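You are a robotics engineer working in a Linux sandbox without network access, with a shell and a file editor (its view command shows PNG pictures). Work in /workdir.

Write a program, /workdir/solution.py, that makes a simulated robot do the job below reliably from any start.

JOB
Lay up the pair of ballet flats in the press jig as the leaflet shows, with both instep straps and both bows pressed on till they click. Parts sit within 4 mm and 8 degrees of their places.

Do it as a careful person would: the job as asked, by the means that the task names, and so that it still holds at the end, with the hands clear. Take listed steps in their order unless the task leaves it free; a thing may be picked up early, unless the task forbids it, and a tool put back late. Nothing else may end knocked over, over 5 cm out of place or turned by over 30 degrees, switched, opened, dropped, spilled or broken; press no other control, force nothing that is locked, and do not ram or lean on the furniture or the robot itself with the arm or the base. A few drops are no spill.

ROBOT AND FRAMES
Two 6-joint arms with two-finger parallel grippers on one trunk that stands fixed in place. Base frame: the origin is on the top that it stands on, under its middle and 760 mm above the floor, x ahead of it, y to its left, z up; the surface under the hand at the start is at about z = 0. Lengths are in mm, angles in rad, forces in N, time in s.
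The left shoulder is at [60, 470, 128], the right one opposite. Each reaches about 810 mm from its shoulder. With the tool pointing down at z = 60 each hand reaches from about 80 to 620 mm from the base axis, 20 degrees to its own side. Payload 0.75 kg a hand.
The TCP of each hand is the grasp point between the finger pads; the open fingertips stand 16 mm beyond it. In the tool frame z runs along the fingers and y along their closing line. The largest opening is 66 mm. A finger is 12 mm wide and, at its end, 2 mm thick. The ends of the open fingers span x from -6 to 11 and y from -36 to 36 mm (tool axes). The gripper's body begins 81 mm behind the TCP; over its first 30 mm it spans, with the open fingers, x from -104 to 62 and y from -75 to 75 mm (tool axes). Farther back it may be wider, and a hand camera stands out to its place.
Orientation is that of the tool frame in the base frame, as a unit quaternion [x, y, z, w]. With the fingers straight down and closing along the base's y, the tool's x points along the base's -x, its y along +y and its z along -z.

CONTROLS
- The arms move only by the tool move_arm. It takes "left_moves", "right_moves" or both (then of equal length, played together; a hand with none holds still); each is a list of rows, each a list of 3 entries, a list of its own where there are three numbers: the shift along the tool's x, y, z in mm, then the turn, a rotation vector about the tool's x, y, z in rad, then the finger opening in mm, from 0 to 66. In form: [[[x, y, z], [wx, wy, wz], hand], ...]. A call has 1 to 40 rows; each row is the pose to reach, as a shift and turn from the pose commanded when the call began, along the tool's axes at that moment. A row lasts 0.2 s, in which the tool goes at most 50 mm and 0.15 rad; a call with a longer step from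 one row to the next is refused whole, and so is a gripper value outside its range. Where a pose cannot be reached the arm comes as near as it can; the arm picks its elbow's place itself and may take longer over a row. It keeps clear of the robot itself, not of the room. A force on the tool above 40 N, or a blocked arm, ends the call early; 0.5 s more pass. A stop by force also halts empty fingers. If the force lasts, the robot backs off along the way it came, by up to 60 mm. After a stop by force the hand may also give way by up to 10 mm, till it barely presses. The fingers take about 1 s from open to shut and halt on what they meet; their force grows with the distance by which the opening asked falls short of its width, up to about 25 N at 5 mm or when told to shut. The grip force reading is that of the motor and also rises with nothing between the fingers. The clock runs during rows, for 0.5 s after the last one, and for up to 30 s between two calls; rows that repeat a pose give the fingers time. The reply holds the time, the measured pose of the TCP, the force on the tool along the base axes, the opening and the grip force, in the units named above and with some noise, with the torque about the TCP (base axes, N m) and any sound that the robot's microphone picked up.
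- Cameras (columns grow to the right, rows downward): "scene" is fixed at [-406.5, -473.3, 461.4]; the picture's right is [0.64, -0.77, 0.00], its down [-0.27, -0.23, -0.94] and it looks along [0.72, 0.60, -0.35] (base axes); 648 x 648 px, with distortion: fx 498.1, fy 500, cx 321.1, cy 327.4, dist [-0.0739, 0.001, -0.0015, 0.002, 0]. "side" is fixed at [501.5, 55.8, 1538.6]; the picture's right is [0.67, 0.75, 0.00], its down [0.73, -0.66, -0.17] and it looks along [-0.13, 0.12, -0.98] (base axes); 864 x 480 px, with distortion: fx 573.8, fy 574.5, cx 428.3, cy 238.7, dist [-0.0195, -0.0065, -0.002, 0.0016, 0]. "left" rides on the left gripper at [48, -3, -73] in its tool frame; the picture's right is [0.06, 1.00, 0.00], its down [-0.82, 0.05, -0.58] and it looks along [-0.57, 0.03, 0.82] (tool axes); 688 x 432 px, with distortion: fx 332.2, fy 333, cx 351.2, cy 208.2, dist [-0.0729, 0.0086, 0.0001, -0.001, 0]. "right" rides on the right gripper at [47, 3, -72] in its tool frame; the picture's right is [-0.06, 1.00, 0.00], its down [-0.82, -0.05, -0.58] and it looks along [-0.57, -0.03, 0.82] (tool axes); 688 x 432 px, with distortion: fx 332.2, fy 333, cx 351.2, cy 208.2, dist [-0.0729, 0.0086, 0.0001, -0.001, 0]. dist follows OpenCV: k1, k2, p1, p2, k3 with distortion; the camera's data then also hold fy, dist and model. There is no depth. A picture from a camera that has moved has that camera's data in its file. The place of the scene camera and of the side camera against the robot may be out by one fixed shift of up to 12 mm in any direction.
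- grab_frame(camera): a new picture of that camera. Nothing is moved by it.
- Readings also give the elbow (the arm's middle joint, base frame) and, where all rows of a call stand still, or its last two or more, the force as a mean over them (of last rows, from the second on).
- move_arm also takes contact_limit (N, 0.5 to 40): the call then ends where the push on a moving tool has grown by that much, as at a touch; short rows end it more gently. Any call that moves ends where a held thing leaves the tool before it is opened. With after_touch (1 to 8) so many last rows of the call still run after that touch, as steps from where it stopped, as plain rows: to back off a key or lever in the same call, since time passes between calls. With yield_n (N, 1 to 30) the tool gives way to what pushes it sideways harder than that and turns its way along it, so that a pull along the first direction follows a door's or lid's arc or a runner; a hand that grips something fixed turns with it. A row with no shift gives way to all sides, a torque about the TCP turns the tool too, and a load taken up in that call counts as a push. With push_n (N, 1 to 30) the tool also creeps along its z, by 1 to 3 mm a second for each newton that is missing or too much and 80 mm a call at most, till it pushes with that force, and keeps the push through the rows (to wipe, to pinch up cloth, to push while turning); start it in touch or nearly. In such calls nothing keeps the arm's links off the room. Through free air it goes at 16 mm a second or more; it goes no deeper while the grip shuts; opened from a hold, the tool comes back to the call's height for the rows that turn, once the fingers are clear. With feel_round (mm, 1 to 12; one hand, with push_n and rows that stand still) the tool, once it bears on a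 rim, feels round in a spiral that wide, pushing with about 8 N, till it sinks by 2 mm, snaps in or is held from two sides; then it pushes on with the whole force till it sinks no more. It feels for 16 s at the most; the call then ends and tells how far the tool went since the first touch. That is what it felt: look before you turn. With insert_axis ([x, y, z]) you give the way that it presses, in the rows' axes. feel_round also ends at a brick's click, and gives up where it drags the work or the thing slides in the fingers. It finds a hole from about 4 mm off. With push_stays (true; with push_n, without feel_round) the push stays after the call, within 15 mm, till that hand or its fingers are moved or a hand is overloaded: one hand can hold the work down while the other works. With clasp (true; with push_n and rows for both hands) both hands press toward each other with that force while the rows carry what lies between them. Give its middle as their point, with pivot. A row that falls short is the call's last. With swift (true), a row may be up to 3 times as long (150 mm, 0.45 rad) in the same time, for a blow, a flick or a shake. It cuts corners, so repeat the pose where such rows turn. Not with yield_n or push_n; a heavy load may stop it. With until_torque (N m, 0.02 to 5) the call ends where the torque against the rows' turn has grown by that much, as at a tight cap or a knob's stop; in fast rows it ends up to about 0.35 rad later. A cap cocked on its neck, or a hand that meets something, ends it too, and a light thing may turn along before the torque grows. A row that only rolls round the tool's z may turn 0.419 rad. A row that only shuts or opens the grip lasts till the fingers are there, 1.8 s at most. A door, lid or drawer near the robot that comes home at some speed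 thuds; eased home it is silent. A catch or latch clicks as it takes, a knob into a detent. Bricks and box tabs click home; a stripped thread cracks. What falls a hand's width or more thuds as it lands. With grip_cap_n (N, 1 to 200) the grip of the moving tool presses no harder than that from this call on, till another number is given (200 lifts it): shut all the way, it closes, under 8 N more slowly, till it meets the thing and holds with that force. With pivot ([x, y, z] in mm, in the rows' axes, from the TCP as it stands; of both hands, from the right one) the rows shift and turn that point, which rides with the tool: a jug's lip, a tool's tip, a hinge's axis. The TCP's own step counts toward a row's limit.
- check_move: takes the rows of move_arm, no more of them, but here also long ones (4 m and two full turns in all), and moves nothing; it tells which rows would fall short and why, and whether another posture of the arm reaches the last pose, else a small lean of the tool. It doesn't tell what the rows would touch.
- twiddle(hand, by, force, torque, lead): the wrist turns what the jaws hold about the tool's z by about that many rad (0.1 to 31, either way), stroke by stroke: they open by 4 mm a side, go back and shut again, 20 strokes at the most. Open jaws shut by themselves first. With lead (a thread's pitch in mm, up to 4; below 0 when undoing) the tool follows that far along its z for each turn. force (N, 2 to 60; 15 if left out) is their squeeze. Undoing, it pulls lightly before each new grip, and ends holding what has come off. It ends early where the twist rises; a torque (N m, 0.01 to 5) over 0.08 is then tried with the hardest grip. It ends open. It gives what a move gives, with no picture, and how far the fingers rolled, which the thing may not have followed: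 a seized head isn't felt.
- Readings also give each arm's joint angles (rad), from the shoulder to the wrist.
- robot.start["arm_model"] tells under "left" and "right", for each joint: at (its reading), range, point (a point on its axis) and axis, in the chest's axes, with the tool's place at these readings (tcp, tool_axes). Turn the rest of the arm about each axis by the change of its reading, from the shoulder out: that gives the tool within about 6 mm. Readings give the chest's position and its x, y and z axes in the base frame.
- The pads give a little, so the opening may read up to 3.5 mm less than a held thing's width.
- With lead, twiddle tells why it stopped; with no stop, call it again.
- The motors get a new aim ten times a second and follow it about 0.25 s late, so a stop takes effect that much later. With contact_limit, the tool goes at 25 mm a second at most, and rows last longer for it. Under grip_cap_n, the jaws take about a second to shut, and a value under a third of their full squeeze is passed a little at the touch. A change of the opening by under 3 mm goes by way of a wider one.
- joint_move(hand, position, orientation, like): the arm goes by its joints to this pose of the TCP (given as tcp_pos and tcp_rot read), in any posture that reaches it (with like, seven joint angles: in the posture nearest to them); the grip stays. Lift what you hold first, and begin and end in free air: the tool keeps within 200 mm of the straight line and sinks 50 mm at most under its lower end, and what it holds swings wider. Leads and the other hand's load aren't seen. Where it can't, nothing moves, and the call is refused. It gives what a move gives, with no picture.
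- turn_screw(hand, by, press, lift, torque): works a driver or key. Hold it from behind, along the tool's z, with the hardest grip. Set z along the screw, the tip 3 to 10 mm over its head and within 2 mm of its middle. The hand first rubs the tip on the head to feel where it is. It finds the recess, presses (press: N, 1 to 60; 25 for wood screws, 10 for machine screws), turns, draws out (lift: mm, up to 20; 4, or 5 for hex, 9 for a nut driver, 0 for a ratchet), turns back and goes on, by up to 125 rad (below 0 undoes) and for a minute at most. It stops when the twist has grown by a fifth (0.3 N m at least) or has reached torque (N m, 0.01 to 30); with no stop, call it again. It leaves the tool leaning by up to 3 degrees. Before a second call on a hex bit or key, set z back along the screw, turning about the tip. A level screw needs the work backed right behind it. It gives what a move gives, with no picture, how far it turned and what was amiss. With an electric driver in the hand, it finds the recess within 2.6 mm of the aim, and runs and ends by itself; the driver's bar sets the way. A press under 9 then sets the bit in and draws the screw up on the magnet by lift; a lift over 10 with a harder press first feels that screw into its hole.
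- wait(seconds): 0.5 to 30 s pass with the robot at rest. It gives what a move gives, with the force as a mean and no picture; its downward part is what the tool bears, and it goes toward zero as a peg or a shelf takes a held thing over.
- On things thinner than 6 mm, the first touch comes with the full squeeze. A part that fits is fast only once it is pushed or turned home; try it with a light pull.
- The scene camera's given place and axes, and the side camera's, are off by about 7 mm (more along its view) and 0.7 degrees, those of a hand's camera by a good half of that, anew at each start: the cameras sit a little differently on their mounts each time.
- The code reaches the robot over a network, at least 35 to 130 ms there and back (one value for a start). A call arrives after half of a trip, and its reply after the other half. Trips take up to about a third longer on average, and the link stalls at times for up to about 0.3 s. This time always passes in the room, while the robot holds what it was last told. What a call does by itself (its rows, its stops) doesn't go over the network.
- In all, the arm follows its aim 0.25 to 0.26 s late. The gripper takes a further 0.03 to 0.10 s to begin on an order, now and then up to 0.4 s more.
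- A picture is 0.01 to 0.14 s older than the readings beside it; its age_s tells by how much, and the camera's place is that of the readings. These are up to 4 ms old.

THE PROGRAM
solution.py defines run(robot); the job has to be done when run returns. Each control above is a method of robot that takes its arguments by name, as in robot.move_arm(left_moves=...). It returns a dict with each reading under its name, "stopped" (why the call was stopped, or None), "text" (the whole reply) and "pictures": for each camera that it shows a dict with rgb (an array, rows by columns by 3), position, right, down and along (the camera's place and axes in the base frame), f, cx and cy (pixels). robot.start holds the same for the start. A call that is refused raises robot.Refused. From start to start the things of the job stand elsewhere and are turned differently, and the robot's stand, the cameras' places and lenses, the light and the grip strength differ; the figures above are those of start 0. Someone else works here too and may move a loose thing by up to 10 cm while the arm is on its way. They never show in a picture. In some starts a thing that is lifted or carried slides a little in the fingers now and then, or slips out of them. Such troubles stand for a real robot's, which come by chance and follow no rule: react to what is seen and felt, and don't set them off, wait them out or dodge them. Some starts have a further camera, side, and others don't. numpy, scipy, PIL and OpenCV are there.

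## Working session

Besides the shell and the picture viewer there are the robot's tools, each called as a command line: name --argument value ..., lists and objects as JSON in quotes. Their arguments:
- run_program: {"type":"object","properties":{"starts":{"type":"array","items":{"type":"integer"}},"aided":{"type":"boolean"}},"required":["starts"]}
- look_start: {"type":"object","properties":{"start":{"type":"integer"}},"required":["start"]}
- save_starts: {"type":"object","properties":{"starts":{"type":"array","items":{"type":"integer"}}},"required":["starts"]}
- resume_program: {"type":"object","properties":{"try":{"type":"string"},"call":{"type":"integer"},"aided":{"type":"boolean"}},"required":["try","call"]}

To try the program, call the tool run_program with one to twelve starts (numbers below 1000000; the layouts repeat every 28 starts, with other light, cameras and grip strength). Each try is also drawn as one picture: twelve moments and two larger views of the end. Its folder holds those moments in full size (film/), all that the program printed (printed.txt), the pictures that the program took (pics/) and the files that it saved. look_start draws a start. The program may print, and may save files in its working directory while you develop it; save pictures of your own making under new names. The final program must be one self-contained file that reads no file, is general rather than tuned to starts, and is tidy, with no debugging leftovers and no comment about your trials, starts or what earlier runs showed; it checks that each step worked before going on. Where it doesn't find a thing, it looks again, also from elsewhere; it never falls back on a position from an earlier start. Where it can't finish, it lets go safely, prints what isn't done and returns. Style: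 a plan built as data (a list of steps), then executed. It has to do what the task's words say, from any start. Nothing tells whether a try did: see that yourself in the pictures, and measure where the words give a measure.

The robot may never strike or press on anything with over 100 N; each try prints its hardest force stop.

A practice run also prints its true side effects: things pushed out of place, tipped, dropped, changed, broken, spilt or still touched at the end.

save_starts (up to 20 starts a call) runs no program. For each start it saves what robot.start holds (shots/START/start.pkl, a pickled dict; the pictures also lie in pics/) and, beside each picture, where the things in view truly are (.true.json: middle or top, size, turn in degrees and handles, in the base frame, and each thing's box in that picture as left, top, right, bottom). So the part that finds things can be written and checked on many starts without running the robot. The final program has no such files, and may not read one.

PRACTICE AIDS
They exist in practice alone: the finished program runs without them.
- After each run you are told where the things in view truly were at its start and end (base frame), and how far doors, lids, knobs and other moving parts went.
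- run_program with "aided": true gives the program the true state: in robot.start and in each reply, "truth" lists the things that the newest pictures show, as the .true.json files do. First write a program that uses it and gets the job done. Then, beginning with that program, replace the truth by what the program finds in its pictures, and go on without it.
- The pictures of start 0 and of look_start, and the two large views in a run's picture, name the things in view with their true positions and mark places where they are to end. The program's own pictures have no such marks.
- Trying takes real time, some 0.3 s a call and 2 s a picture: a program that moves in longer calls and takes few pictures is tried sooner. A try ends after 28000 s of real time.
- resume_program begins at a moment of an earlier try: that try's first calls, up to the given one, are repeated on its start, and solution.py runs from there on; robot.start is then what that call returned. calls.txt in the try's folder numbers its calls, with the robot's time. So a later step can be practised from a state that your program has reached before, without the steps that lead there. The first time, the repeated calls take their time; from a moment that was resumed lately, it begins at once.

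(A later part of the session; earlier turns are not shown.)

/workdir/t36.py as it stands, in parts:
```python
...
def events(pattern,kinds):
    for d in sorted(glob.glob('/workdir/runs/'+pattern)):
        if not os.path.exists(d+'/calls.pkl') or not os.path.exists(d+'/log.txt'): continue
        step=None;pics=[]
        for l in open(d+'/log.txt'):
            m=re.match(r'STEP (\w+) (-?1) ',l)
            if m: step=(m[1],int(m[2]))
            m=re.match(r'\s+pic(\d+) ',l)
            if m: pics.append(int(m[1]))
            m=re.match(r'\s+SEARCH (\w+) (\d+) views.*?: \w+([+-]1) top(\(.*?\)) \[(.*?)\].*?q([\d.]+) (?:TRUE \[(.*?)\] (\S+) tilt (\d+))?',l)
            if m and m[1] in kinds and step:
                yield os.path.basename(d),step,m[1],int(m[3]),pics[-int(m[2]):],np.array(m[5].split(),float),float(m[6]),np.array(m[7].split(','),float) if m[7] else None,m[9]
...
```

```bash
cd /workdir; grep -H "DROP\|SEARCH\|NOT DONE\|^lay\|LOST\|!!\|RELAY" runs/029*/log.txt | sed 's/runs\/029_start//; s/\/log.txt//' | cut -c1-200
```

```text
103:   RELAY heel+1 top() [ 213.5 -429.2    3.7] yaw -86 lean 0 q0.86
103:   DROP shank way [344. 236.  86.]
103:lay left shank: dropped on purpose
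103:   LOST shank [342. 237. 102.]
103:   SEARCH shank 21 views cpu 15: shank+1 top() [340.4 236.7   0.4] yaw -1 lean 0 q0.94 TRUE [346.0, 241.0, 2.0] 0.0 tilt 0
103:   !! 404 joint_move ['stopped (left hand): the force on the tool passed its limit at 43 N (the readings are from after the stop); the commanded pose is now the measured one']
103:lay left shank: a move was stopped (stopped (left hand): the force on the tool passed its limit at 43 N (the readings are from after the stop); the commanded pose is now the measured one)
103:   !! 411 joint_move ['stopped (left hand): the force on the tool passed its limit at 43 N (the readings are from after the stop); the commanded pose is now the measured one']
103:lay left shank: a move was stopped (stopped (left hand): the force on the tool passed its limit at 43 N (the readings are from after the stop); the commanded pose is now the measured one)
103:lay left shank: the left hand touches something
103:lay left shank: the left hand touches something
103:   !! 434 joint_move ['stopped (left hand): the force on the tool passed its limit at 45 N (the readings are from after the stop); the commanded pose is now the measured one']
103:lay left shank: a move was stopped (stopped (left hand): the force on the tool passed its limit at 45 N (the readings are from after the stop); the commanded pose is now the measured one)
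103:   RELAY shank+1 top() [339.7 236.7   0.3] yaw -1 lean 0 q0.94
103:lay left shank: a pose is out of the left arm's reach
103:   LOST shank [ 70. 240.   0.]
103:   SEARCH shank 4 views cpu 3: shank+1 top() [ 71.4 242.2   0.4] yaw -179 lean 0 q0.77 TRUE [75.0, 243.0, 2.0] 1.0 tilt 0
103:   DROP shank way [305. -43. 113.]
103:   !! 581 move_arm ['heard: thud']
103:lay right shank: dropped on purpose
103:   LOST shank [308. -43. 129.]
103:   SEARCH shank 4 views cpu 3: shank+1 top() [305.6 -43.5   0.6] yaw -2 lean 0 q0.89 TRUE [313.0, -41.0, 2.0] -1.0 tilt 0
105:   LOST sole [290. 344.  -0.]
105:lay left sole: the sole is not where it was
105:   SEARCH sole 4 views cpu 7: sole+1 top() [356.1 279.5   6.5] yaw -6 lean 0 q0.87 TRUE [362.0, 272.0, 7.0] -7.0 tilt 0
105:   DROP shank way [380. 382.  71.]
105:lay left shank: dropped on purpose
105:   LOST shank [380. 383.  87.]
105:   SEARCH shank 4 views cpu 3: shank+1 top() [380.  382.7   0.4] yaw -0 lean 0 q0.96 TRUE [387.0, 376.0, 2.0] -1.0 tilt 0
105:   DROP shank lift [ 272. -339.   53.]
105:lay right shank: dropped on purpose
105:   LOST shank [ 280. -338.   67.]
105:   SEARCH shank 4 views cpu 2: shank+1 top() [ 272.2 -340.1   15.3] yaw -176 lean 0 q0.96 TRUE [267.0, -345.0, 17.0] 3.0 tilt 0
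105:lay right shank: the shank does not sit in its place
107:   LOST heel [290. 505.  -0.]
107:lay left heel: the heel is not where it was
107:   SEARCH heel 4 views cpu 6: heel+1 top() [339.9 485.4   3.6] yaw 19 lean 0 q0.99 TRUE [343.0, 487.0, 7.0] 19.0 tilt 0
107:   DROP shank way [327. 123.  89.]
107:lay left shank: dropped on purpose
107:   LOST shank [321. 123. 105.]
107:   SEARCH shank 4 views cpu 3: shank+1 top() [337.2 123.7  -1.2] yaw -180 lean 7 q0.73 TRUE [344.0, 126.0, 2.0] 0.0 tilt 0
107:lay left shank: the left hand touches something
108:lay left sole: the sole does not sit in its place
108:   DROP shank way [404. 378.  71.]
108:lay left shank: dropped on purpose
108:   LOST shank [403. 378.  86.]
108:   SEARCH shank 11 views cpu 8: shank+1 top() [522.9 319.   11.6] yaw 2 lean 59 q0.81 TRUE [417.0, 372.0, 6.0] 26.0 tilt 10
108:   RELAY shank+1 top() [522.9 319.   11.6] yaw 2 lean 59 q0.81
108:lay left shank: the shank cannot be fetched from where it lies
108:   RELAY shank+1 top() [522.9 319.   11.6] yaw 2 lean 59 q0.81
108:lay left shank: the shank cannot be fetched from where it lies
108:   RELAY shank+1 top() [522.9 319.   11.6] yaw 2 lean 59 q0.81
108:lay left shank: the shank cannot be fetched from where it lies
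108:   RELAY shank+1 top() [522.9 319.   11.6] yaw 2 lean 59 q0.81
108:lay left shank: the shank cannot be fetched from where it lies
108:   RELAY shank+1 top() [522.9 319.   11.6] yaw 2 lean 59 q0.81
108:lay left shank: the shank cannot be fetched from where it lies
108:   RELAY shank+1 top() [522.9 319.   11.6] yaw 2 lean 59 q0.81
108:lay left shank: the shank cannot be fetched from where it lies
108:   RELAY shank+1 top() [522.9 319.   11.6] yaw 2 lean 59 q0.81
108:lay left shank: the shank cannot be fetched from where it lies
108:   RELAY shank+1 top() [522.9 319.   11.6] yaw 2 lean 59 q0.81
108:lay left shank: the shank cannot be fetched from where it lies
108:   RELAY shank+1 top() [522.9 319.   11.6] yaw 2 lean 59 q0.81
108:lay left shank: the shank cannot be fetched from where it lies
108:   RELAY shank+1 top() [522.9 319.   11.6] yaw 2 lean 59 q0.81
108:lay left shank: the shank cannot be fetched from where it lies
108:   RELAY shank+1 top() [522.9 319.   11.6] yaw 2 lean 59 q0.81
108:lay left shank: the shank cannot be fetched from where it lies
108:NOT DONE lay left shank; lay right shank
109:   DROP shank over [303. -49.  41.]
109:lay right shank: dropped on purpose
109:   LOST shank [309. -49.  56.]
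109:   SEARCH shank 4 views cpu 4: shank+1 top() [299.9 -47.3  24.2] yaw -179 lean 0 q0.95 TRUE [299.0, -50.0, 23.0] 1.0 tilt 0
110:   DROP shank way [395. 270.  74.]
110:lay left shank: dropped on purpose
110:   LOST shank [398. 270.  90.]
110:   SEARCH shank 4 views cpu 3: shank+1 top() [399.3 270.7   0.8] yaw -165 lean 0 q0.81 TRUE [399.0, 272.0, 2.0] 195.0 tilt 180
110:   LOST shank [399. 271.   0.]
110:lay left shank: the shank is not where it was
110:   SEARCH shank 4 views cpu 3: shank+1 top() [400.  270.6   0.4] yaw -165 lean 0 q0.69 TRUE [399.0, 272.0, 2.0] 195.0 tilt 180
110:   LOST shank [400. 271.  -0.]
110:lay left shank: the shank is not where it was
110:   SEARCH shank 4 views cpu 3: shank+1 top() [399.5 272.1   0.7] yaw 15 lean 0 q0.79 TRUE [399.0, 272.0, 2.0] 195.0 tilt 180
111:   DROP shank over [299.  47.  41.]
111:lay left shank: dropped on purpose
111:   LOST shank [306.  47.  56.]
111:   SEARCH shank 4 views cpu 4: shank+1 top() [300.   49.   21.9] yaw 180 lean 7 q0.00 TRUE [299.0, 53.0, 23.0] 0.0 tilt 0
111:   DROP shank lift [ 227. -436.   54.]
111:lay right shank: dropped on purpose
111:   LOST shank [ 239. -436.   66.]
111:   SEARCH shank 4 views cpu 3: shank+1 top() [ 226.  -436.2   15.5] yaw 2 lean 0 q0.96 TRUE [228.0, -433.0, 17.0] 2.0 tilt 0
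112:   RELAY heel+1 top() [ 317.1 -317.     3.7] yaw -170 lean 0 q0.98
112:   DROP shank way [395. 440.  75.]
112:lay left shank: dropped on purpose
112:   LOST shank [400. 440.  90.]
112:   SEARCH shank 4 views cpu 2: shank+1 top() [395.5 440.2   0.4] yaw 174 lean 0 q0.98 TRUE [397.0, 440.0, 2.0] -5.0 tilt 0
112:   RELAY shank+1 top() [ 237.9 -229.3   15.4] yaw -0 lean 0 q0.96
112:   DROP shank way [135. -82.  69.]
112:lay right shank: dropped on purpose
112:   LOST shank [138. -82.  86.]
112:   SEARCH shank 4 views cpu 3: shank+1 top() [132.8 -85.1   0.7] yaw -35 lean 0 q0.90 TRUE [135.0, -86.0, 2.0] -34.0 tilt 0
```

```bash
cd /workdir && grep -n "SEARCH shank 21" -A75 runs/029_start103/log.txt | cut -c1-190 | head -100; cat src/k_grips.py
```

```text
189:   SEARCH shank 21 views cpu 15: shank+1 top() [340.4 236.7   0.4] yaw -1 lean 0 q0.94 TRUE [346.0, 241.0, 2.0] 0.0 tilt 0
190-     hold left cost 8.3 [0.0, 0.0, 0.3, 1.0, 0.0, 11.4, 12.0] lean 8
191-   pic83 c402 pick<pick upper:0.81/249/1/1 sole:0.96/98/0/0 shank:0.87/107/3/3
192-   !! 404 joint_move ['stopped (left hand): the force on the tool passed its limit at 43 N (the readings are from after the stop); the commanded pose is now the measured one']
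193-lay left shank: a move was stopped (stopped (left hand): the force on the tool passed its limit at 43 N (the readings are from after the stop); the commanded pose is now the measured one
194-     c406 l rise   tip [342.2 236.4  64.5] off [-0.5 -0.8  1.3] dq [ 2 -2 -3  2  4 -3] F-6 w66.0
195-     hold left cost 8.1 [0.0, 0.0, 0.3, 1.0, 0.0, 11.4, 12.0] lean 8
196-   pic84 c409 pick<pick upper:0.82/256/7/7 sole:0.93/103/1/1 shank:0.83/105/1/1
197-   !! 411 joint_move ['stopped (left hand): the force on the tool passed its limit at 43 N (the readings are from after the stop); the commanded pose is now the measured one']
198-lay left shank: a move was stopped (stopped (left hand): the force on the tool passed its limit at 43 N (the readings are from after the stop); the commanded pose is now the measured one
199-     c413 l rise   tip [342.4 237.   63.8] off [-0.9 -0.4  1.1] dq [ 0 -3  0  6  3 -8] F-5 w66.0
200-     hold left cost 8.3 [0.0, 0.0, 0.3, 1.0, 0.0, 11.4, 12.0] lean 8
201-   pic85 c416 pick<pick upper:0.82/260/3/3 sole:0.95/101/2/2 shank:0.87/105/1/1
202-lay left shank: the left hand touches something
203-     c421 l rise   tip [342.9 235.3  63.2] off [-0.6 -0.6  0.7] dq [ 1 -2  0  4  0 -5] F-5 w66.0
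204-     hold left cost 8.5 [0.0, 0.0, 0.3, 1.0, 0.0, 11.4, 12.0] lean 8
205-   pic86 c424 pick<pick upper:0.51/250/11/11 sole:0.93/101/1/1 shank:0.83/105/1/1
206-lay left shank: the left hand touches something
207-     c429 l rise   tip [343.9 235.3  64.3] off [-0.5 -1.   1.2] dq [ 2 -3  0  2  0 -7] F-5 w66.0
208-     hold left cost 8.8 [0.0, 0.0, 0.3, 1.0, 0.0, 11.4, 12.0] lean 8
209-   pic87 c432 pick<pick upper:0.81/264/5/542 sole:0.95/102/1/1 shank:0.80/105/1/1
210-   !! 434 joint_move ['stopped (left hand): the force on the tool passed its limit at 45 N (the readings are from after the stop); the commanded pose is now the measured one']
211-lay left shank: a move was stopped (stopped (left hand): the force on the tool passed its limit at 45 N (the readings are from after the stop); the commanded pose is now the measured one
212-     c436 l rise   tip [342.6 235.8  65.1] off [-0.4 -0.8  0.8] dq [-1 -2 -1  8  1 -9] F-5 w66.0
213-   RELAY shank+1 top() [339.7 236.7   0.3] yaw -1 lean 0 q0.94
214-     hold left cost 1.6 [0.0, 0.0, 0.5, 1.0, 1.6, 54.0, 12.0] lean 0
215-   pic88 c441 pick<pick jig:0.74/136/1/1 sole:0.91/140/1/1 upper:0.80/232/3/3 sole:0.87/134/1/1 shank:0.77/106/2/15
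216-     c444 approach off [0.6 0.3 0.1] yaw 6.2 trim [-1  1 -2  0  2  3] F4
217-   pic89 c445 pick<pick sole:0.89/177/3/3 jig:0.84/124/2/2 upper:0.77/162/5/5 shank:0.91/154/8/19
218-     c446 open 66 -> 66.0 moved [-0.1  0.1 -0.2] F4
219-     c449 approach off [0.7 0.1 0.1] yaw -1.3 trim [-2  0  0  0 -2  2] F3
220-     c450 l lower  tip [341.  234.2  -0.3] off [ 0.1 -0.4  5.6] dq [  0 -12  -6   3  16 -15] F19 w66.0
221-     c451 open 0 -> 52.9 moved [-4.1 -1.1  0.2] F21
222-     c453 l rise   tip [336.5 233.1  40.3] off [ 0.3 -0.4  0.3] dq [-1  1 -2  2  1 -3] F-5 w52.9
223-   pic90 c457 look_with_load<bring_near tray:0.94/55/0/0 insole:0.82/62/1/1 gel:0.98/27/0/0 shank*:0.98/150/6/6
224-     c460 approach off [ 0.2  0.  -0.2] yaw 0.5 trim [-1  2 -2 -1  2  1] F3
225-   pic91 c461 look_with_load<line_up shank*:0.98/151/3/3
226-     c464 approach off [ 0.6 -0.5 -0. ] yaw -0.8 trim [-4  0  0  2 -4 -4] F4
227-     c467 approach off [-0.1 -0.2  0.6] yaw 2.0 trim [-4  0 -1  3 -2 -3] F4
228-     c468 l lower  tip [109.8 242.6   2.6] off [-0.2  0.3  0.5] dq [ 2 -2  0 -2  3  8] F4 w52.9
229-   pic92 c470 look_with_load<put shank*:0.82/157/13/220
230-     c472 l rise   tip [109.4 242.1  27.5] off [ 0.  -0.4  0.2] dq [ 3  0 -1 -4  0  2] F-6 w52.9
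231-lay left shank: a pose is out of the left arm's reach
232-     c475 l rise   tip [109.2 241.6  69.9] off [ 0.3 -0.   1.2] dq [ 1 -4 -1 -3  2  0] F-5 w52.9
233-     c478 l lower  tip [ 68.7 240.5  76.8] off [-1.2  0.5  0.2] dq [ 3 -1  0  3  2 -3] F4 w52.9
234-     c479 l lower  tip [ 68.8 240.7  72. ] off [-1.2  0.7  0.4] dq [ 1 -3  1  5  2 -5] F4 w52.9
235-     c480 l lower  tip [ 69.6 240.7  66.5] off [-0.4  0.7 -0.1] dq [ 1 -2  2  1  0 -1] F4 w52.9
236-     c481 l lower  tip [ 69.6 240.2  62. ] off [-0.4  0.2  0.4] dq [ 2 -2  0  0  2 -1] F4 w52.9
237-     c482 l lower  tip [ 69.6 239.7  56.9] off [-0.4 -0.3  0.4] dq [ 2  0 -1  0  1  0] F4 w52.9
238-     c483 l lower  tip [ 69.6 240.3  51.5] off [-0.4  0.3 -0. ] dq [ 2 -1  1 -1  0  2] F4 w52.9
239-     c484 l lower  tip [ 69.6 240.   46.9] off [-0.4 -0.   0.4] dq [ 3 -1 -1 -2  2  3] F5 w52.9
240-     c485 l lower  tip [ 69.8 240.1  41.8] off [-0.2  0.1  0.3] dq [ 4 -2  1 -4  0  7] F3 w52.9
241-     c486 l lower  tip [ 68.2 240.4  36.3] off [-1.8  0.4 -0.2] dq [ 7 -1  2  1 -1 -1] F3 w52.9
242-     c487 l lower  tip [ 69.1 240.1  31.9] off [-0.9  0.   0.3] dq [ 4  1 -2  0  4  0] F4 w52.9
243-     c488 l lower  tip [ 68.9 240.3  26.8] off [-1.1  0.2  0.3] dq [ 4  1 -2  1  5  3] F3 w52.9
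244-     c489 l lower  tip [ 69.1 240.6  21.9] off [-0.9  0.5  0.4] dq [ 4  0 -2  0  6  3] F4 w52.9
245-     c490 l lower  tip [ 69.1 240.4  16.4] off [-0.9  0.4 -0.2] dq [ 4  2 -1  0  4  4] F4 w52.9
246-     c491 l lower  tip [ 69.6 240.6  11.5] off [-0.4  0.6 -0.1] dq [ 0 -1  1  3  1 -7] F4 w52.9
247-     c492 l lower  tip [ 69.5 239.8   7. ] off [-0.4 -0.3  0.4] dq [-2  4 -6  6  9 -2] F3 w52.9
248-     c493 l lower  tip [ 70.9 239.7   1.4] off [ 0.9 -0.3 -0.1] dq [ 0  3 -3 -5  3  9] F4 w52.9
249-     c494 open 64 -> 63.8 moved [ 0.5  0.3 -0.3] F2
250-     c496 l rise   tip [ 72.  239.3  36.7] off [ 0.8 -0.7  0.6] dq [ 0 -4  1 -4 -4  9] F-6 w63.8
251-   LOST shank [ 70. 240.   0.]
252-     strays 1 shank+1 top() [ 71.2 243.2  -0.7] yaw -179 lean 4 q0.99; shank+1 top(50, 0) [ 71.2 244.6   2.5] yaw 179 lean 10 q0.96; shank+1 top(0, 50) [ 69.5 248.8  18.4] yaw -160 lean 
253-   pic93 c499 search<search upper:0.67/216/1/1 upper:0.64/134/2/2 tray:0.97/80/1/1 insole:0.94/111/1/1 jig:0.72/37/5/5
254-   pic94 c502 look_closely<looks_round 
255-   pic95 c505 look_closely<looks_round jig:0.76/102/2/2 sole:0.84/93/1/1 upper:0.76/87/0/0 sole:0.92/32/0/0
256-     strays 3 shank+1 top(50, 0) [ 71.9 243.3   2. ] yaw -179 lean 11 q0.75; shank+1 top() [ 74.  239.3  -2.9] yaw -178 lean 9 q0.66; shank+1 top(0, 50) [ 66.1 248.6   0.3] yaw -168 lean
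257-   pic96 c508 look_closely<looks_round 
258-   SEARCH shank 4 views cpu 3: shank+1 top() [ 71.4 242.2   0.4] yaw -179 lean 0 q0.77 TRUE [75.0, 243.0, 2.0] 1.0 tilt 0
259-     hold left cost 0.9 [0.0, 0.0, 0.4, 1.0, 0.0, 11.4, 12.0] lean 0
260-   pic97 c511 pick<pick upper:0.82/138/5/5 jig:0.74/63/1/1 sole:0.88/94/3/3 shank:0.99/103/4/4
261-     c514 approach off [0.4 0.1 0.3] yaw -0.1 trim [-3 -1 -1  1  0 -3] F4
262-   pic98 c515 pick<pick jig:0.90/48/0/0 shank:0.98/162/3/3
263-     c516 open 23 -> 24.0 moved [-0.5 -0.  -0.5] F3
264-     c517 l lower  tip [ 70.7 242.1  -0.6] off [-0.5 -0.6  1.3] dq [ 3 -2 -4  0  6  0] F13 w23.4


# ---------------------------------------------------------------- where parts go and how they are held

# For each kind: what it lies on, its place there for the left shoe, and the height below which no fingertip can go.
Seat = collections.namedtuple("Seat", "base x y z stop")
SEATS = {
    "heel": Seat("jig", HEEL_X, NEST[1], 10.0, 15.5),
    "sole": Seat("jig", *NEST, 18.0, 18.0),
    "shank": Seat("sole", SHANK_X, -0.2, 3.2, 7.0),
    "cushion": Seat("sole", CUSHION_X, -0.4, 3.2, 7.0),
    "insole": Seat("sole", 0, 0, 7.0, 13.2),
    "gel": Seat("insole", GEL_X, 0, 0, 2.7),
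    "upper": Seat("sole", 0, 0, 9.7, 14.0),
    "strap": Seat("upper", *LEDGES, LEDGE_TOP, 10.0),
    "bow": Seat("upper", *STUD, STUD_TOP, 22.0),
}
COVERS = {"sole": ("heel",), "insole": ("shank", "cushion"), "upper": ("sole", "insole", "gel")}
SNAPPING = ("strap", "bow")

# Where the fingertips go on a left part, how high they may be at most, the turn of their closing line from the part's
# y, the width that they meet, and by how much they open beyond it. The first grip of each kind is for laying it in; the
# others only serve to fetch it.
Grip = collections.namedtuple("Grip", "x y z top turn width gape", defaults=(12,))
GRIPS = {
    "heel": [Grip(7, 0, 1.8, 5.5, 0, 45.6), Grip(0, 0, 1.0, 5.5, np.pi / 2, 49.6)],
    "sole": [Grip(-25, 1.8, 2.6, 5.5, 0.03, 50.4), Grip(-62, 0, 2.6, 5.5, 0, 51.0), Grip(72, -2.2, 2.6, 5.5, -0.06, 59.0)],
    "shank": [Grip(0, 0, -1.5, 1, 0, 11.4), Grip(0, 0, -2, 1, np.pi / 2, 54)],
    "cushion": [Grip(0, 0, -1.6, 2.5, 0, 33.6), Grip(0, 0, -2, 2.5, np.pi / 2, 41.9)],
    "insole": [Grip(-25, 1.8, -2.2, 1.5, 0.03, 43.1), Grip(-62, 0, -2.2, 1.5, 0, 44.3), Grip(66, -1.8, -2.2, 1.5, -0.05, 56.5)],
    "gel": [Grip(0, 0, 0.3, 4, 0, 23.1), Grip(0, 0, 0, 4, np.pi / 2, 28.9)],
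    "upper": [Grip(-34, 1.3, 10.0, 22, 0.02, 42.2), Grip(-62, 0, 10.0, 28, 0, 44.3), Grip(66, -1.8, 2.0, 6, -0.05, 56.0)],
    "strap": [Grip(0, 0, 4.0, 12, 0, 54.8), Grip(0, 0, 22, 27, np.pi / 2, 11.8)],
    "bow": [Grip(0, 0, 1.5, 6, 0, 36.3), Grip(0, 0, 1.0, 6, np.pi / 2, 10.6)],
}
# A part that has toppled about its y is turned up about the line between the fingers, which lies this high in it.
AXLE_HEIGHT = {"sole": 6.5, "insole": 1.2, "upper": 10.0, "strap": 6.0, "bow": 4.4}
TILTS = np.radians([0, 8, -8, 16, -16, 26, -26])
FETCHING_TILTS = np.radians([0, 8, -8, 16, -16, 26, -26, 36, -36, 50, -42])
Hold = collections.namedtuple("Hold", "cost arm grip tool")


def place_of(kind, side):
    """Where a part belongs, in the frame of what it lies on."""
    seat = SEATS[kind]
    return flat(seat.x, seat.y * side, seat.z)


def toppled_grip(thing, grip):
    """What becomes of a grip when the part has toppled; one on its side is held by the wall that is uppermost."""
    if thing.topple in ON_SIDE:
        wall = thing.points[np.abs(thing.points[:, 0] - grip.x) < 8]
        _, y, z = wall[wall[:, 2] > wall[:, 2].max() - 10].T
        return Grip(grip.x, thing.side * (y.min() + y.max()) / 2, z.max() - 10, z.max() - 6, 0, np.ptp(y), 16)
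    x, y, z = carry(lie_of(thing.kind, thing.side, thing.topple), (grip.x, grip.y * thing.side, AXLE_HEIGHT[thing.kind]))
    return grip._replace(x=x, y=y * thing.side, z=z - 4.2, top=z, turn=-grip.turn)


def grips_of(thing):
    grips = GRIPS[thing.kind]
    return [toppled_grip(thing, grip) for grip in grips if grip.turn < 1] if thing.topple else grips


def tool_on_part(thing, grip, flip, tilt):
    """The tool's pose in the part's frame."""
    return down(grip.x, grip.y * thing.side, grip.z + 5 * abs(np.sin(tilt)), grip.turn * thing.side + flip, tilt) @ pose(-FINGERTIP)


def neighbours(world, thing, T):
    return [other for other in world.things if other is not thing and not other.holder and gap(other.pose, T) < 330]


def free_grip(world, thing, grip, tool):
    """A grip and its tool, moved up as far as what lies under the fingertips makes needful; narrower, if that is a ledge."""
    T = thing.pose @ tool
    tips = [(x, y * (grip.width / 2 + out), 0) for out in (1.5, 4, 7.5) for x in (-4, 0, 4) for y in (1, -1)]
    tips = carry(T @ pose(FINGERTIP), tips)
    lifts = np.maximum(ground(neighbours(world, thing, T), tips) + 0.2 - tips[:, 2], 0).reshape(3, -1).max(1)
    grip = grip._replace(z=grip.z + lifts.max() * thing.pose[2, 2], gape=6.5 if lifts[2] < lifts[1] - 1 else grip.gape)
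    return grip, inv(thing.pose) @ raised(T, lifts.max())


def holds_of(arms, thing, grips, tilts):
    """The ways in which the arms could take hold of a thing where it lies, the cheapest first."""
    holds = []
    for wanted, flip, tilt in itertools.product(grips, (0, np.pi), tilts):
        grip, tool = free_grip(arms[0].world, thing, wanted, tool_on_part(thing, wanted, flip, tilt))
        cost = 3 * (abs(tilt) + np.pi - lean(thing.pose @ tool)) + 5 * max(grip.z - grip.top, 0)
        cost += min(grip.z - wanted.z, 3) ** 2 / 4 + 4 * (abs(grip.x) > 40) + 4 * thing.failed_grips.count((grip.x, grip.turn))
        holds += [Hold(cost + pose_cost(arm, thing, thing.pose @ tool, grip.width + grip.gape), arm, grip, tool) for arm in arms]
    return sorted((hold for hold in holds if hold.cost < np.inf), key=lambda hold: hold.cost)


def pose_cost(arm, thing, T, opening, among_things=True):
    """How awkward a pose of the tool is: near the end of the arm's range, or close to other things."""
    world, hand = arm.world, arm.hand
    q, above = world.joints(hand, T), world.joints(hand, raised(T, 40))
    if not (arm.allows(q, 0.03) and arm.allows(above, 0.03)) or room_among([], placed(T, BODY_BALLS)) < 2:
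        return np.inf
    fingers = finger_balls(min(opening, WIDE_OPEN))
    room = min(room_for_arm(world, hand, posture, fingers) for posture in (q, above))
    if room < 4:
        return np.inf
    cost = (max(30 - room, 0) / 12) ** 2 + max(1.1 - q[2], 0) ** 2 * 6 + max(q[2] - 2.5, 0) * 2
    cost += max(abs(q[3]) - 1.2, 0) * 3 + max(0.7 - q[4], 0) * 6
    if among_things:
        near = neighbours(world, thing, T)
        cost += 1.5 * clash(near, placed(T, fingers[fingers[:, 2] < 10])) + 20 * clash(near, placed(T, BODY_BALLS + [0, 0, 0, 3]))
    return cost


def ways_to_lie(thing, hold):
    """How a held thing can be set down on a target, each with a cost; a toppled one as far turned up as can be."""
    if not thing.topple:
        return [(0, flat(0, 0, 0, turn)) for turn in ((0, np.pi) if thing.kind in SAME_TURNED_ROUND else (0,))]
    whole, ways = abs(sum(thing.topple)), []
    most_short = whole * 0.42 if thing.kind in HANDED else whole - 75
    for short, way in itertools.product(np.arange(0, most_short, 4), (1, -1)[:whole // 90]):
        lie = resting(thing.points, way * (short / whole - 1) * np.array(thing.topple))
        if room_among([], placed(lie @ hold.tool, BODY_BALLS)) > 2.5:
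            ways.append((short / 3, lie))
    return ways[:12:4] or [(whole / 3 + 5, np.eye(4))]


def come_to_rest(thing):
    """The thing as it will lie once it has rolled onto its nearest face."""
    part = thing.on_nearest_face()
    return Thing(part.kind, part.side, flat(*thing.middle[:2], 0, heading(part.pose)), part.topple)


def best_transfer(holds, thing, target, among_things=False):
    """The cheapest of these holds for bringing a thing to a target, and how the thing then lies on that."""
    options = []
    for hold in holds:
        for extra, lie in ways_to_lie(thing, hold):
            T = lie @ hold.tool
            cost = hold.cost + extra + pose_cost(hold.arm, thing, target @ T, hold.grip.width + hold.grip.gape, among_things)
            if cost < np.inf:
                options.append((hold._replace(cost=cost + 0.8 * (T[0, 0] > 0)), lie))
    return min(options, key=lambda option: option[0].cost, default=None)


def misfit(thing, T, target):
    """For a thing at T: how far its corners lie from their places in plan, and how high above them."""
    corners = load_balls(thing, T) - load_balls(thing, target)
    return np.linalg.norm(corners[:, :2], axis=1).max(), corners[:, 2].max()


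def free_spots(arms, thing):
    """Poses on the bench that these arms reach and where a thing has room, each with a cost; the cheapest first."""
    world, (x, y, yaw) = arms[0].world, np.mgrid[70:451:20, -600:601:20, -2:2.1:2 / 3].reshape(3, -1)
    half = max(thing.size[0] / 2 - 35, 0)
    line = (x + 1j * y + np.exp(1j * yaw) * np.linspace(-half, half, 5)[:, None]).ravel()
    points = np.c_[line.real, line.imag, np.full(len(line), 5.0)]
    distances = [thing_distance(other, points) for other in world.things if other is not thing]
    distances += [np.linalg.norm(points[:, :2] - around[:2], axis=1) - 70 for around in world.lost.values()]
    distances += [cell_distance(world, points)] + [base_distance(hand, points) - 20 for hand in HANDS]
    room = np.min(distances, axis=0).reshape(5, -1).min(0)
    reach = np.array([np.hypot(x - shoulder(arm.hand)[0], y - shoulder(arm.hand)[1]) for arm in arms])
    cost = np.maximum(90 - room, 0) / 10 + reach.max(0) / 100 + 0.1 * np.abs(yaw)
    fitting = np.flatnonzero((room > 44) & (reach.min(0) > 220) & (reach.max(0) < 570))
    return [(cost[k], flat(x[k], y[k], 0, yaw[k])) for k in fitting[np.argsort(cost[fitting])]]


def best_relay(holds, thing, layers):
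    """One of these holds, and a pose on a free spot to which it brings a thing so that one of the layers reaches it."""
    options = []
    for arm in {hold.arm.hand: hold.arm for hold in holds}.values():
        own = sorted((hold for hold in holds if hold.arm is arm), key=lambda hold: hold.cost + ways_to_lie(thing, hold)[0][0])[:6]
        spots = free_spots([arm] if arm in layers or thing.topple else [arm, layers[0]], thing)
        for cost, spot in spots[:20] + spots[20::len(spots) // 20 + 1]:
            choice = best_transfer(own, thing, spot, True)
            if choice:
                options.append((cost + choice[0].cost, choice[0], spot @ choice[1]))
    if not options:
        raise Mishap(f"the {thing.kind} cannot be fetched from where it lies")
    return min(options, key=lambda option: option[0])[1:]
```

```bash
cd /workdir && cat src/j_arm.py; grep -n "SEARCH shank" -A14 runs/029_start107/log.txt | cut -c1-170 | head -40
```

```text
# ---------------------------------------------------------------- moving an arm

FINGERTIP = np.array([3.0, 0.0, 15.7])
WIDE_OPEN = 66.0
JOINTS = np.arange(6)
# By how much each joint comes to rest beyond its order when it has turned forwards (first row) or backwards, and by
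# how much more the shoulder does so for each mm that the arm reaches out.
JOINT_LAG = np.array([[-1, -4, 1, -3, -6, -2.7], [1.3, -1, 15.6, 3.7, 4, 2.8]]) / 1e3
SHOULDER_LAG = np.outer([20.5, 72], JOINTS == 1) / 1e6
RUN_UP = np.array([0.012, 0.016, 0.018, 0.022, 0.016, 0.024])


class Mishap(Exception):
    """A step did not go as it should, and may be tried again."""


class Refusal(Mishap):
    """The robot has refused a move."""


class NotFound(Mishap):
    """A thing has been sought all over the bench in vain."""


def down(x, y, z, yaw=0.0, tilt=0.0):
    """A pose with the fingers downwards; the camera looks towards the yaw, and the tilt swings the tips that way."""
    return pose((x, y, z), rot_z(yaw) @ rot_y(-tilt) @ TOOL_DOWN)


def raised(T, by):
    return pose(T[:3, 3] + [0, 0, by], T[:3, :3])


def drawn_back(T, by):
    """A pose of the tool moved up, as steeply as can be while the fingers slide along what lies between them."""
    return pose(T[:3, 3] + by * unit([0, 0, 1] - T[2, 1] * T[:3, 1]), T[:3, :3])


class Arm:
    """One arm. Its joints stick and lag, so exact poses are always approached the same way, from above."""

    def __init__(self, robot, world, hand):
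        self.robot, self.world, self.hand = robot, world, hand
        self.load, self.hold, self.held_width = None, None, 0.0
        self.parked, self.at_rest, self.refused = False, False, []
        self.backwards, self.trims = np.zeros(6, int), np.zeros((2, 6))
        self.read(robot.start)
        self.given_mount = inv(self.reading) @ given_pose(robot.start["pictures"][hand])

    def listen(self, reply):
        heard = " ".join(line for line in reply["text"].lower().splitlines() if line.startswith("heard"))
        for word in re.findall(r"snap|click|pop", heard):
            self.world.clicked = word != "pop"
            self.world.popped |= word == "pop"
        return reply

    def read(self, reply):
        self.listen(reply)
        rotation = Rotation.from_quat(reply[self.hand + "_tcp_rot"]).as_matrix()
        self.reading = pose(reply[self.hand + "_tcp_pos"], rotation)
        self.q, self.at_rest = inverse(self.hand, self.reading), False
        self.width = reply[self.hand + "_gripper_width"]
        self.push = reply[self.hand + "_wrist_force"][2]

    def picture(self):
        """A picture that belongs to the last readings."""
        if not self.at_rest:
            self.wait(0.5)
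        return self.listen(self.robot.grab_frame(camera=self.hand))["pictures"][self.hand]

    def wait(self, seconds):
        self.read(self.robot.wait(seconds=seconds))
        self.at_rest = True

    @property
    def tool(self):
        return self.world.tool(self.hand, self.q)

    @property
    def holds_load(self):
        return self.width > self.held_width - 4

    def joints(self, T):
        q = self.world.joints(self.hand, T)
        if joint_room(q) < -0.02:
            raise Mishap(f"a pose is out of the {self.hand} arm's reach")
        return q

    def set_opening(self, opening):
        row = [[0, 0, 0], [0, 0, 0], float(np.clip(opening, 0, WIDE_OPEN))]
        self.read(self.robot.move_arm(**{self.hand + "_moves": [row]}))

    def order(self, q):
        T = forward(self.hand, q)
        try:
            reply = self.robot.joint_move(hand=self.hand, position=T[:3, 3].tolist(), like=np.insert(q, 2, 0).tolist(),
                                          orientation=Rotation.from_matrix(T[:3, :3]).as_quat().tolist())
        except self.robot.Refused as refusal:
            self.refused.append(q)
            raise Refusal(f"a move was refused ({refusal})") from None
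        self.read(reply)
        self.parked, self.refused = False, [other for other in self.refused if np.abs(q - other).max() > 0.08]
        if reply["stopped"]:
            self.refused += [q] * ("force" in reply["stopped"])
            raise Mishap(f"a move was stopped ({reply['stopped']})")

    def lags(self, q):
        reach = np.linalg.norm(forward(self.hand, q)[:2, 3] - shoulder(self.hand)[:2])
        return JOINT_LAG + SHOULDER_LAG * reach + self.trims

    def send(self, goal):
        """Orders the joints so that they come to rest at these readings."""
        self.backwards = np.where(np.abs(goal - self.q) > 0.004, goal < self.q, self.backwards)
        self.order(goal - self.lags(goal)[self.backwards, JOINTS])

    def swing(self, goal):
        """Sends the joints on a long way; in stages, if that is refused as one move."""
        try:
            self.send(goal)
        except Refusal:
            for q in np.linspace(self.q, goal, 5)[1:]:
                self.send(q)

    def allows(self, q, margin=0.0):
        """Whether a posture is within the joints' ranges and unlike any that has been refused."""
        return joint_room(q) > margin and all(np.abs(q - other).max() > 0.08 for other in self.refused)

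    def within_reach(self, T, radius=None):
        """The joint readings for a pose in free air, drawn towards the middle of the arm's range as far as need be."""
        out = T[:2, 3] - shoulder(self.hand)[:2]
        distance = np.linalg.norm(out)
        for r in np.linspace(min(distance, radius or distance), 300, 40):
            q = self.world.joints(self.hand, pose([*(T[:2, 3] + out * (r / distance - 1)), T[2, 3]], T[:3, :3]))
            if q is not None:
                q[5] = np.clip(q[5], JOINT_LOW[5] + 0.01, JOINT_HIGH[5] - 0.01)
                if self.allows(q) and room_for_arm(self.world, self.hand, q, finger_balls(self.width)) > 0:
                    return q
        return None

    def rooms(self, postures):
        """How far the arm and its load are from everything else in each of these postures."""
        balls = finger_balls(self.width)
        if self.load:
            balls = np.vstack([balls, load_balls(self.load, self.load.pose)])
        things = [thing for thing in self.world.things if not thing.holder]
        return np.array([min(room_for_arm(self.world, self.hand, q, balls) + 10,
                             room_among(things, placed(self.world.tool(self.hand, q), np.vstack([balls, BODY_BALLS]))))
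                         for q in postures])

    def way_is_clear(self, start, end, margin):
        """Whether a move by the joints keeps this far from everything, or at least gains room towards its middle."""
        room = self.rooms(np.linspace(start, end, 2 + int(np.abs(end - start).max() / 0.06)))
        ramp = np.arange(len(room)) * margin / 5 - 3
        return (room >= np.minimum(margin, np.minimum(room[0] + ramp, room[-1] + ramp[::-1]))).all()

    def ways_to(self, goal):
        """Rows of postures that lead to a goal, ever higher up and nearer to the arm's base."""
        yield [goal]
        ends = [self.world.tool(self.hand, q) for q in (self.q, goal)]
        above = [self.within_reach(raised(T, max(100 - T[2, 3], 0))) for T in ends]
        for height, radius in ((100, None), (130, None), (170, None), (150, 380), (230, 380), (300, 300), (340, 240)):
            first, last = (self.within_reach(raised(T, max(height - T[2, 3], 0)), radius) for T in ends)
            for way in ([last], [first], [first, last], [above[0], first, last, above[1]]):
                if all(q is not None for q in way):
                    yield way + [goal]

    def travel(self, goal):
        """Goes to these joint readings by the lowest way that is clear."""
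        for margin in (22.0, 8.0):
            for way in self.ways_to(goal):
                if all(self.way_is_clear(a, b, margin) for a, b in zip([self.q] + way, way)):
                    for q in way:
                        self.swing(q)
                    return
        raise Mishap(f"the {self.hand} arm finds no clear way")

    def go_near(self, T):
        """Goes to a pose in free air, or as near to it as reach and room allow."""
        for lift in range(0, 150, 10):
            goal = self.within_reach(raised(T, lift))
            if goal is not None and self.rooms([goal])[0] > 9:
                with contextlib.suppress(Refusal):
                    return self.travel(goal)
        raise Mishap(f"a pose is out of the {self.hand} arm's reach")

    def approach(self, T, from_afar=False):
        """Comes down to a pose with a short run-up in every joint, and learns by how much the joints lag there."""
        q = self.joints(T)
        back = np.linalg.solve(jacobian(self.hand, q), np.r_[T[2, :3], 0, 0, 0]) * 20
        back = np.where(back > 0.003, 1, -1) * np.clip(np.abs(back), RUN_UP, 0.15)
        if from_afar:
            self.trims *= 0.5
        (self.travel if from_afar else self.send)(q + back)
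        self.send(q)
        self.wait(0.8)
        if self.push > 11:
            self.refused.append(q)
            raise Mishap(f"the {self.hand} hand touches something")
        self.trims[self.backwards, JOINTS] += 0.7 * (self.q - q)
        self.trims = np.clip(self.trims, -0.02, 0.02)

    def lower(self, T):
        self.send(self.joints(T))

    def rise(self, by):
        """Draws back upwards; first the joints take up their slack, so that all of them set off together."""
        goal = self.within_reach(drawn_back(self.tool, by))
        if goal is None:
            raise Mishap(f"the {self.hand} arm cannot rise")
        forwards, backwards = self.lags(self.q)
        share = 0.5 - np.clip((goal - self.q) / 0.02, -0.42, 0.42)
        self.order(self.q - forwards - share * (backwards - forwards))
        self.send(goal)

    def park(self):
        if not self.parked:
            self.go_near(down(260, 470 * SIDE[self.hand], 300))
            self.parked = True
139:   SEARCH shank 4 views cpu 3: shank+1 top() [337.2 123.7  -1.2] yaw -180 lean 7 q0.73 TRUE [344.0, 126.0, 2.0] 0.0 tilt 0
140-     hold left cost 5.8 [0.0, 0.0, 1.6, 1.0, 0.0, 11.4, 12.0] lean 2
141-   pic63 c287 pick<pick sole:0.90/138/2/2 upper:0.74/185/1/1 jig:0.57/101/2/2 shank:0.71/97/2/70
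142-lay left shank: the left hand touches something
143-     c292 l rise   tip [336.5 119.1  60. ] off [-0.1  0.4 -0.2] dq [-1  1 -1  1  3 -2] F-6 w66.2
144-     hold left cost 4.5 [0.0, 0.0, 1.4, 1.0, 0.0, 11.4, 12.0] lean 1
145-   pic64 c296 pick<pick sole:0.93/117/5/5 shank:0.95/104/6/73
146-     c299 approach off [ 1.2 -0.1  2.1] yaw -1.0 trim [-1 -3 -2 -1  0 -1] F7
147-   pic65 c300 pick<pick shank:0.96/158/3/3
148-     c301 open 23 -> 23.5 moved [-0.1 -0.3 -1.8] F4
149-     c304 approach off [-1.2 -0.9 -1.8] yaw -0.5 trim [ 1 -1  0  2 -4 -1] F3
150-     c307 approach off [ 0.2 -0.2 -0.2] yaw 1.4 trim [ 1  0 -1  0 -3  1] F4
151-     c308 l lower  tip [336.  123.4  -0.1] off [ 0.3 -0.1  0.5] dq [-1  1 -3  1  4 -4] F4 w23.5
152-     c309 open 0 -> 10.6 moved [ 1.3  3.2 -0.2] F5
153-     c311 l rise   tip [336.9 127.3  39. ] off [-0.3 -0.1 -0.7] dq [ 0  1  2  1 -2  3] F-6 w10.6
```

```bash
cd /workdir && grep -n "LOST shank" -A32 runs/029_start108/log.txt | cut -c1-260 | head -44;  grep -n "LOST shank" -A14 runs/029_start110/log.txt | cut -c1-220 | head -40; grep -n "LOST shank" -A4 runs/029_start103/log.txt | cut -c1-260 | head -5
```

```text
154:   LOST shank [403. 378.  86.]
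155-     c326 l rise   tip [403.5 378.8 106.8] off [-0.3  0.4  1.3] dq [ 1 -1 -4 -4  8  7] F-5 w0.1
156-     c327 open 66 -> 65.8 moved [0.5 0.  0.6] F-0
157-     strays 1 shank+1 top(0, 50) [365.8  52.3  32.8] yaw -110 lean 15 q0.65; shank+1 top(0, 50) [419.1 370.6  21.7] yaw -126 lean 3 q0.64; shank+1 top(50, 0) [362.6  41.6  15.3] yaw -13 lean 15 q0.58; shank+1 top() [424.5 366.4   4. ] yaw -148 lean 11 q0.5
158-   pic69 c330 search<search insole:1.00/77/0/0 tray:0.87/92/1/1 sole:0.94/82/0/0 strap:0.86/94/0/0 upper:0.82/36/1/1
159-   pic70 c333 look_closely<looks_round sole:0.96/125/0/0 sole:0.91/113/0/0
160-   pic71 c336 look_closely<looks_round sole:0.91/178/1/1 jig:0.95/62/2/2 sole:0.88/123/1/1 upper:0.76/121/1/1 bow:0.84/44/2/2
161-     strays 3 shank+1 top() [345.4  59.3  17.4] yaw 162 lean 11 q0.53; shank+1 top(50, 0) [349.3  29.2  14.1] yaw 15 lean 9 q0.43; shank+1 top(50, 0) [339.7  62.6  22.6] yaw 168 lean 11 q0.42; shank+1 top() [346.3  23.7  14.5] yaw 14 lean 1 q0.41;
162-   pic72 c339 look_closely<looks_round sole:0.90/180/1/1 jig:0.79/119/4/4 sole:0.98/87/0/0 bow:0.79/29/0/0
163-   pic73 c342 look_closely<looks_round tray:0.79/55/0/0 insole:0.98/55/0/0 bow:0.83/72/1/1 cushion:0.94/86/0/0
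164-   pic74 c345 look_closely<looks_round insole:0.99/48/1/1 bow:0.88/135/0/0
165-     strays 3 shank+1 top() [422.3 365.3   4.2] yaw -154 lean 13 q0.65; shank+1 top(0, 50) [414.  359.4  12.5] yaw -151 lean 26 q0.58; shank+1 top() [418.1 369.1   7.8] yaw -147 lean 17 q0.55; shank+1 top(50, 0) [413.4 382.3   5.2] yaw 86 lean 19 q0.51;
166-   pic75 c348 look_closely<looks_round insole:0.86/144/3/3 tray:0.92/161/1/1 bow:0.78/73/2/2 strap:0.95/102/1/1 cushion:0.93/18/0/0
167-     strays 1 shank+1 top() [538.4 316.2   1.3] yaw 173 lean 10 q0.75; shank+1 top(0, 50) [429.8 373.1  14. ] yaw -131 lean 11 q0.70; shank+1 top() [425.5 368.8   0.3] yaw -152 lean 2 q0.63; shank+1 top(0, 50) [437.2 166.8  24.1] yaw -89 lean 4 q0.62;
168-   pic76 c351 search<search bow:0.77/75/4/4
169-   pic77 c354 look_closely<looks_round bow:0.81/98/1/1
170-   pic78 c359 look_closely<looks_round 
171-     strays 3 shank+1 top(50, 0) [523.6 316.    6.9] yaw -5 lean 8 q0.78; shank+1 top() [517.3 319.8   0.4] yaw 3 lean 30 q0.30; shank+1 top(0, 50) [516.2 318.9  35.1] yaw -51 lean 11 q0.13;
172-   pic79 c364 look_closely<looks_round insole:0.98/91/2/2 tray:0.84/77/0/0 bow:0.71/53/1/1 strap:0.89/40/0/0
173-   SEARCH shank 11 views cpu 8: shank+1 top() [522.9 319.   11.6] yaw 2 lean 59 q0.81 TRUE [417.0, 372.0, 6.0] 26.0 tilt 10
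174-   RELAY shank+1 top() [522.9 319.   11.6] yaw 2 lean 59 q0.81
175-lay left shank: the shank cannot be fetched from where it lies
176-     c366 l rise   tip [534.4 290.5 197.5] off [ 0.2  0.1 -0.3] dq [ 0  4 -5  0  4 -2] F-6 w65.8
177-   RELAY shank+1 top() [522.9 319.   11.6] yaw 2 lean 59 q0.81
178-lay left shank: the shank cannot be fetched from where it lies
179-     c368 l rise   tip [533.9 290.7 232.1] off [-0.5  0.1 -0.3] dq [  1 -12  23  -2 -14   1] F-7 w65.8
180-   RELAY shank+1 top() [522.9 319.   11.6] yaw 2 lean 59 q0.81
181-lay left shank: the shank cannot be fetched from where it lies
182-     c370 l rise   tip [513.5 297.9 268.2] off [-0.5 -0.1  1. ] dq [ 0 -2  0  0  0  1] F-3 w65.8
183-   RELAY shank+1 top() [522.9 319.   11.6] yaw 2 lean 59 q0.81
184-lay left shank: the shank cannot be fetched from where it lies
185-     c372 l rise   tip [481.4 309.2 303.9] off [-0.9 -0.4  0.7] dq [ 2 -3  2  0  1  1] F6 w65.8
186-   RELAY shank+1 top() [522.9 319.   11.6] yaw 2 lean 59 q0.81
120:   LOST shank [398. 270.  90.]
121-     c258 l rise   tip [394.1 270.6 108.9] off [-0.7  0.2 -0.6] dq [-1 -1  4  2 -2  1] F-6 w0.1
122-     c259 open 66 -> 65.9 moved [-0.5 -0.3  0.5] F2
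123-     strays 1 shank+1 top() [398.6 271.3   7.3] yaw 17 lean 7 q0.95; shank+1 top() [309.   -4.7  38. ] yaw 175 lean 22 q0.75; shank+1 top() [327.5  95.1   0.1] yaw 3 lean 5 q0.64; shank+1 top(50, 0) [237.9 129.2   8.
124-   pic53 c262 search<search jig:0.73/81/1/1 upper:0.87/201/1/1 sole:0.95/82/1/1 insole:1.00/52/0/0 tray:0.92/53/0/0
125-   pic54 c265 look_closely<looks_round sole:0.78/53/1/1 insole:0.99/27/1/1 sole:0.65/27/1/1
126-   pic55 c268 look_closely<looks_round tray:0.99/63/0/0 insole:0.95/54/6/6 strap:0.95/80/0/0
127-     strays 3 shank+1 top() [398.8 272.2   1.2] yaw -165 lean 2 q0.79; shank+1 top() [398.4 274.9   0. ] yaw -165 lean 12 q0.76; shank+1 top(50, 0) [401.2 272.    2. ] yaw -167 lean 12 q0.68; shank+1 top(0, 50) [383.
128-   pic56 c271 look_closely<looks_round upper:0.71/272/2/2 sole:0.81/98/1/1 insole:0.98/105/1/1 jig:0.84/71/1/1 tray:0.70/22/1/1
129-   SEARCH shank 4 views cpu 3: shank+1 top() [399.3 270.7   0.8] yaw -165 lean 0 q0.81 TRUE [399.0, 272.0, 2.0] 195.0 tilt 180
130-     hold left cost 0.6 [0.0, 0.0, 0.0, 1.0, 0.0, 11.4, 12.0] lean 0
131:   LOST shank [399. 271.   0.]
132-lay left shank: the shank is not where it was
133-   pic57 c274 pick<pick upper:0.78/180/1/1 insole:0.85/91/2/2 shank:0.58/102/1/38
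134-     c276 l rise   tip [422.7 276.2  97.4] off [-0.2  0.1  0.1] dq [ 0 -1  1 -1  0  2] F-6 w65.9
135-     strays 1 shank+1 top() [398.8 271.    1.6] yaw -166 lean 6 q0.98; shank+1 top(0, 50) [391.7 274.2  22.7] yaw -150 lean 14 q0.77; shank+1 top(50, 0) [511.4 164.5  12.3] yaw -3 lean 5 q0.73; shank+1 top(50, 0) [41
136-   pic58 c279 search<search jig:0.73/86/1/1 upper:0.85/192/1/1 sole:0.94/86/0/0 tray:0.89/52/1/1 insole:0.99/50/0/0
137-   pic59 c282 look_closely<looks_round sole:0.80/53/1/1 insole:0.98/28/0/0
138-   pic60 c285 look_closely<looks_round tray:0.99/59/0/0 insole:0.89/57/1/1 strap:0.94/75/0/0
139-     strays 3 shank+1 top() [400.2 273.2   1.8] yaw -165 lean 8 q0.76; shank+1 top() [395.5 272.8   0.9] yaw -165 lean 13 q0.74; shank+1 top(50, 0) [390.6 272.    7.3] yaw -156 lean 33 q0.56; shank+1 top(50, 0) [396.
140-   pic61 c288 look_closely<looks_round upper:0.73/266/1/1 sole:0.79/90/0/0 jig:0.84/67/1/1 insole:0.95/79/1/1 tray:0.74/23/0/0
141-   SEARCH shank 4 views cpu 3: shank+1 top() [400.  270.6   0.4] yaw -165 lean 0 q0.69 TRUE [399.0, 272.0, 2.0] 195.0 tilt 180
142-     hold left cost 0.9 [0.0, 0.0, 0.4, 1.0, 0.0, 11.4, 12.0] lean 0
143:   LOST shank [400. 271.  -0.]
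144-lay left shank: the shank is not where it was
145-   pic62 c291 pick<pick upper:0.78/178/1/1 insole:0.85/102/1/1 shank:0.57/101/2/2
146-     c293 l rise   tip [421.5 277.9  97. ] off [-0.7  0.3 -0.2] dq [-1  0  1  2  3  1] F-5 w65.9
147-     strays 1 shank+1 top() [398.1 272.2   4.4] yaw 14 lean 6 q0.97; shank+1 top(50, 0) [555.2 161.   10.4] yaw -3 lean 5 q0.79; shank+1 top(0, 50) [392.  274.6  21.6] yaw -152 lean 15 q0.77; shank+1 top(50, 0) [243.
148-   pic63 c296 search<search jig:0.72/84/0/0 upper:0.87/190/1/1 sole:0.93/87/0/0 insole:0.99/49/0/0 tray:0.89/50/0/0
149-   pic64 c299 look_closely<looks_round sole:0.79/52/0/0 insole:0.99/28/0/0 sole:0.57/24/1/1
150-   pic65 c302 look_closely<looks_round tray:0.99/63/0/0 insole:0.96/56/6/6 strap:0.94/71/0/0
151-     strays 3 shank+1 top(50, 0) [398.5 273.5   2.6] yaw 15 lean 34 q0.83; shank+1 top(50, 0) [398.2 271.2   3.9] yaw 14 lean 33 q0.83; shank+1 top() [403.4 273.9  -2.5] yaw -164 lean 9 q0.62; shank+1 top(0, 50) [406
152-   pic66 c305 look_closely<looks_round upper:0.69/277/1/1 sole:0.79/96/0/0 insole:0.98/100/1/1 jig:0.81/68/1/1 tray:0.69/22/1/1
153-   SEARCH shank 4 views cpu 3: shank+1 top() [399.5 272.1   0.7] yaw 15 lean 0 q0.79 TRUE [399.0, 272.0, 2.0] 195.0 tilt 180
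154-     hold left cost 0.7 [0.0, 0.0, 0.1, 1.0, 0.0, 11.4, 12.0] lean 0
155-   pic67 c308 pick<pick tray:1.00/61/0/0 insole:0.92/57/0/0 strap:0.92/67/1/1 shank:0.75/100/2/2
156-     c311 approach off [-0.2  0.9 -1.1] yaw 2.5 trim [-2  2  0  2 -1  0] F3
157-   pic68 c312 pick<pick shank:0.78/153/3/3
156:   LOST shank [342. 237. 102.]
157-     c331 l rise   tip [342.6 236.8 122.2] off [-1.1 -0.4  0.8] dq [ 1 -4  1  4  0 -5] F-5 w0.0
158-     c332 open 66 -> 66.0 moved [0.2 0.  1. ] F-4
159-     strays 1 shank+1 top() [351.8  95.   11.6] yaw 174 lean 3 q0.79; shank+1 top(50, 0) [369.6  88.   13.8] yaw 0 lean 6 q0.75; shank+1 top(50, 0) [163.1  17.3   8.6] yaw -78 lean 12 q0.52; shank+1 top() [375.9 416.5   7.6] yaw -3 lean 2 q0.39;
160-   pic62 c335 search<search jig:0.74/122/4/4 sole:0.88/117/2/2 upper:0.71/110/2/2 sole:0.81/45/0/0 bow:0.00/0/0/0
```

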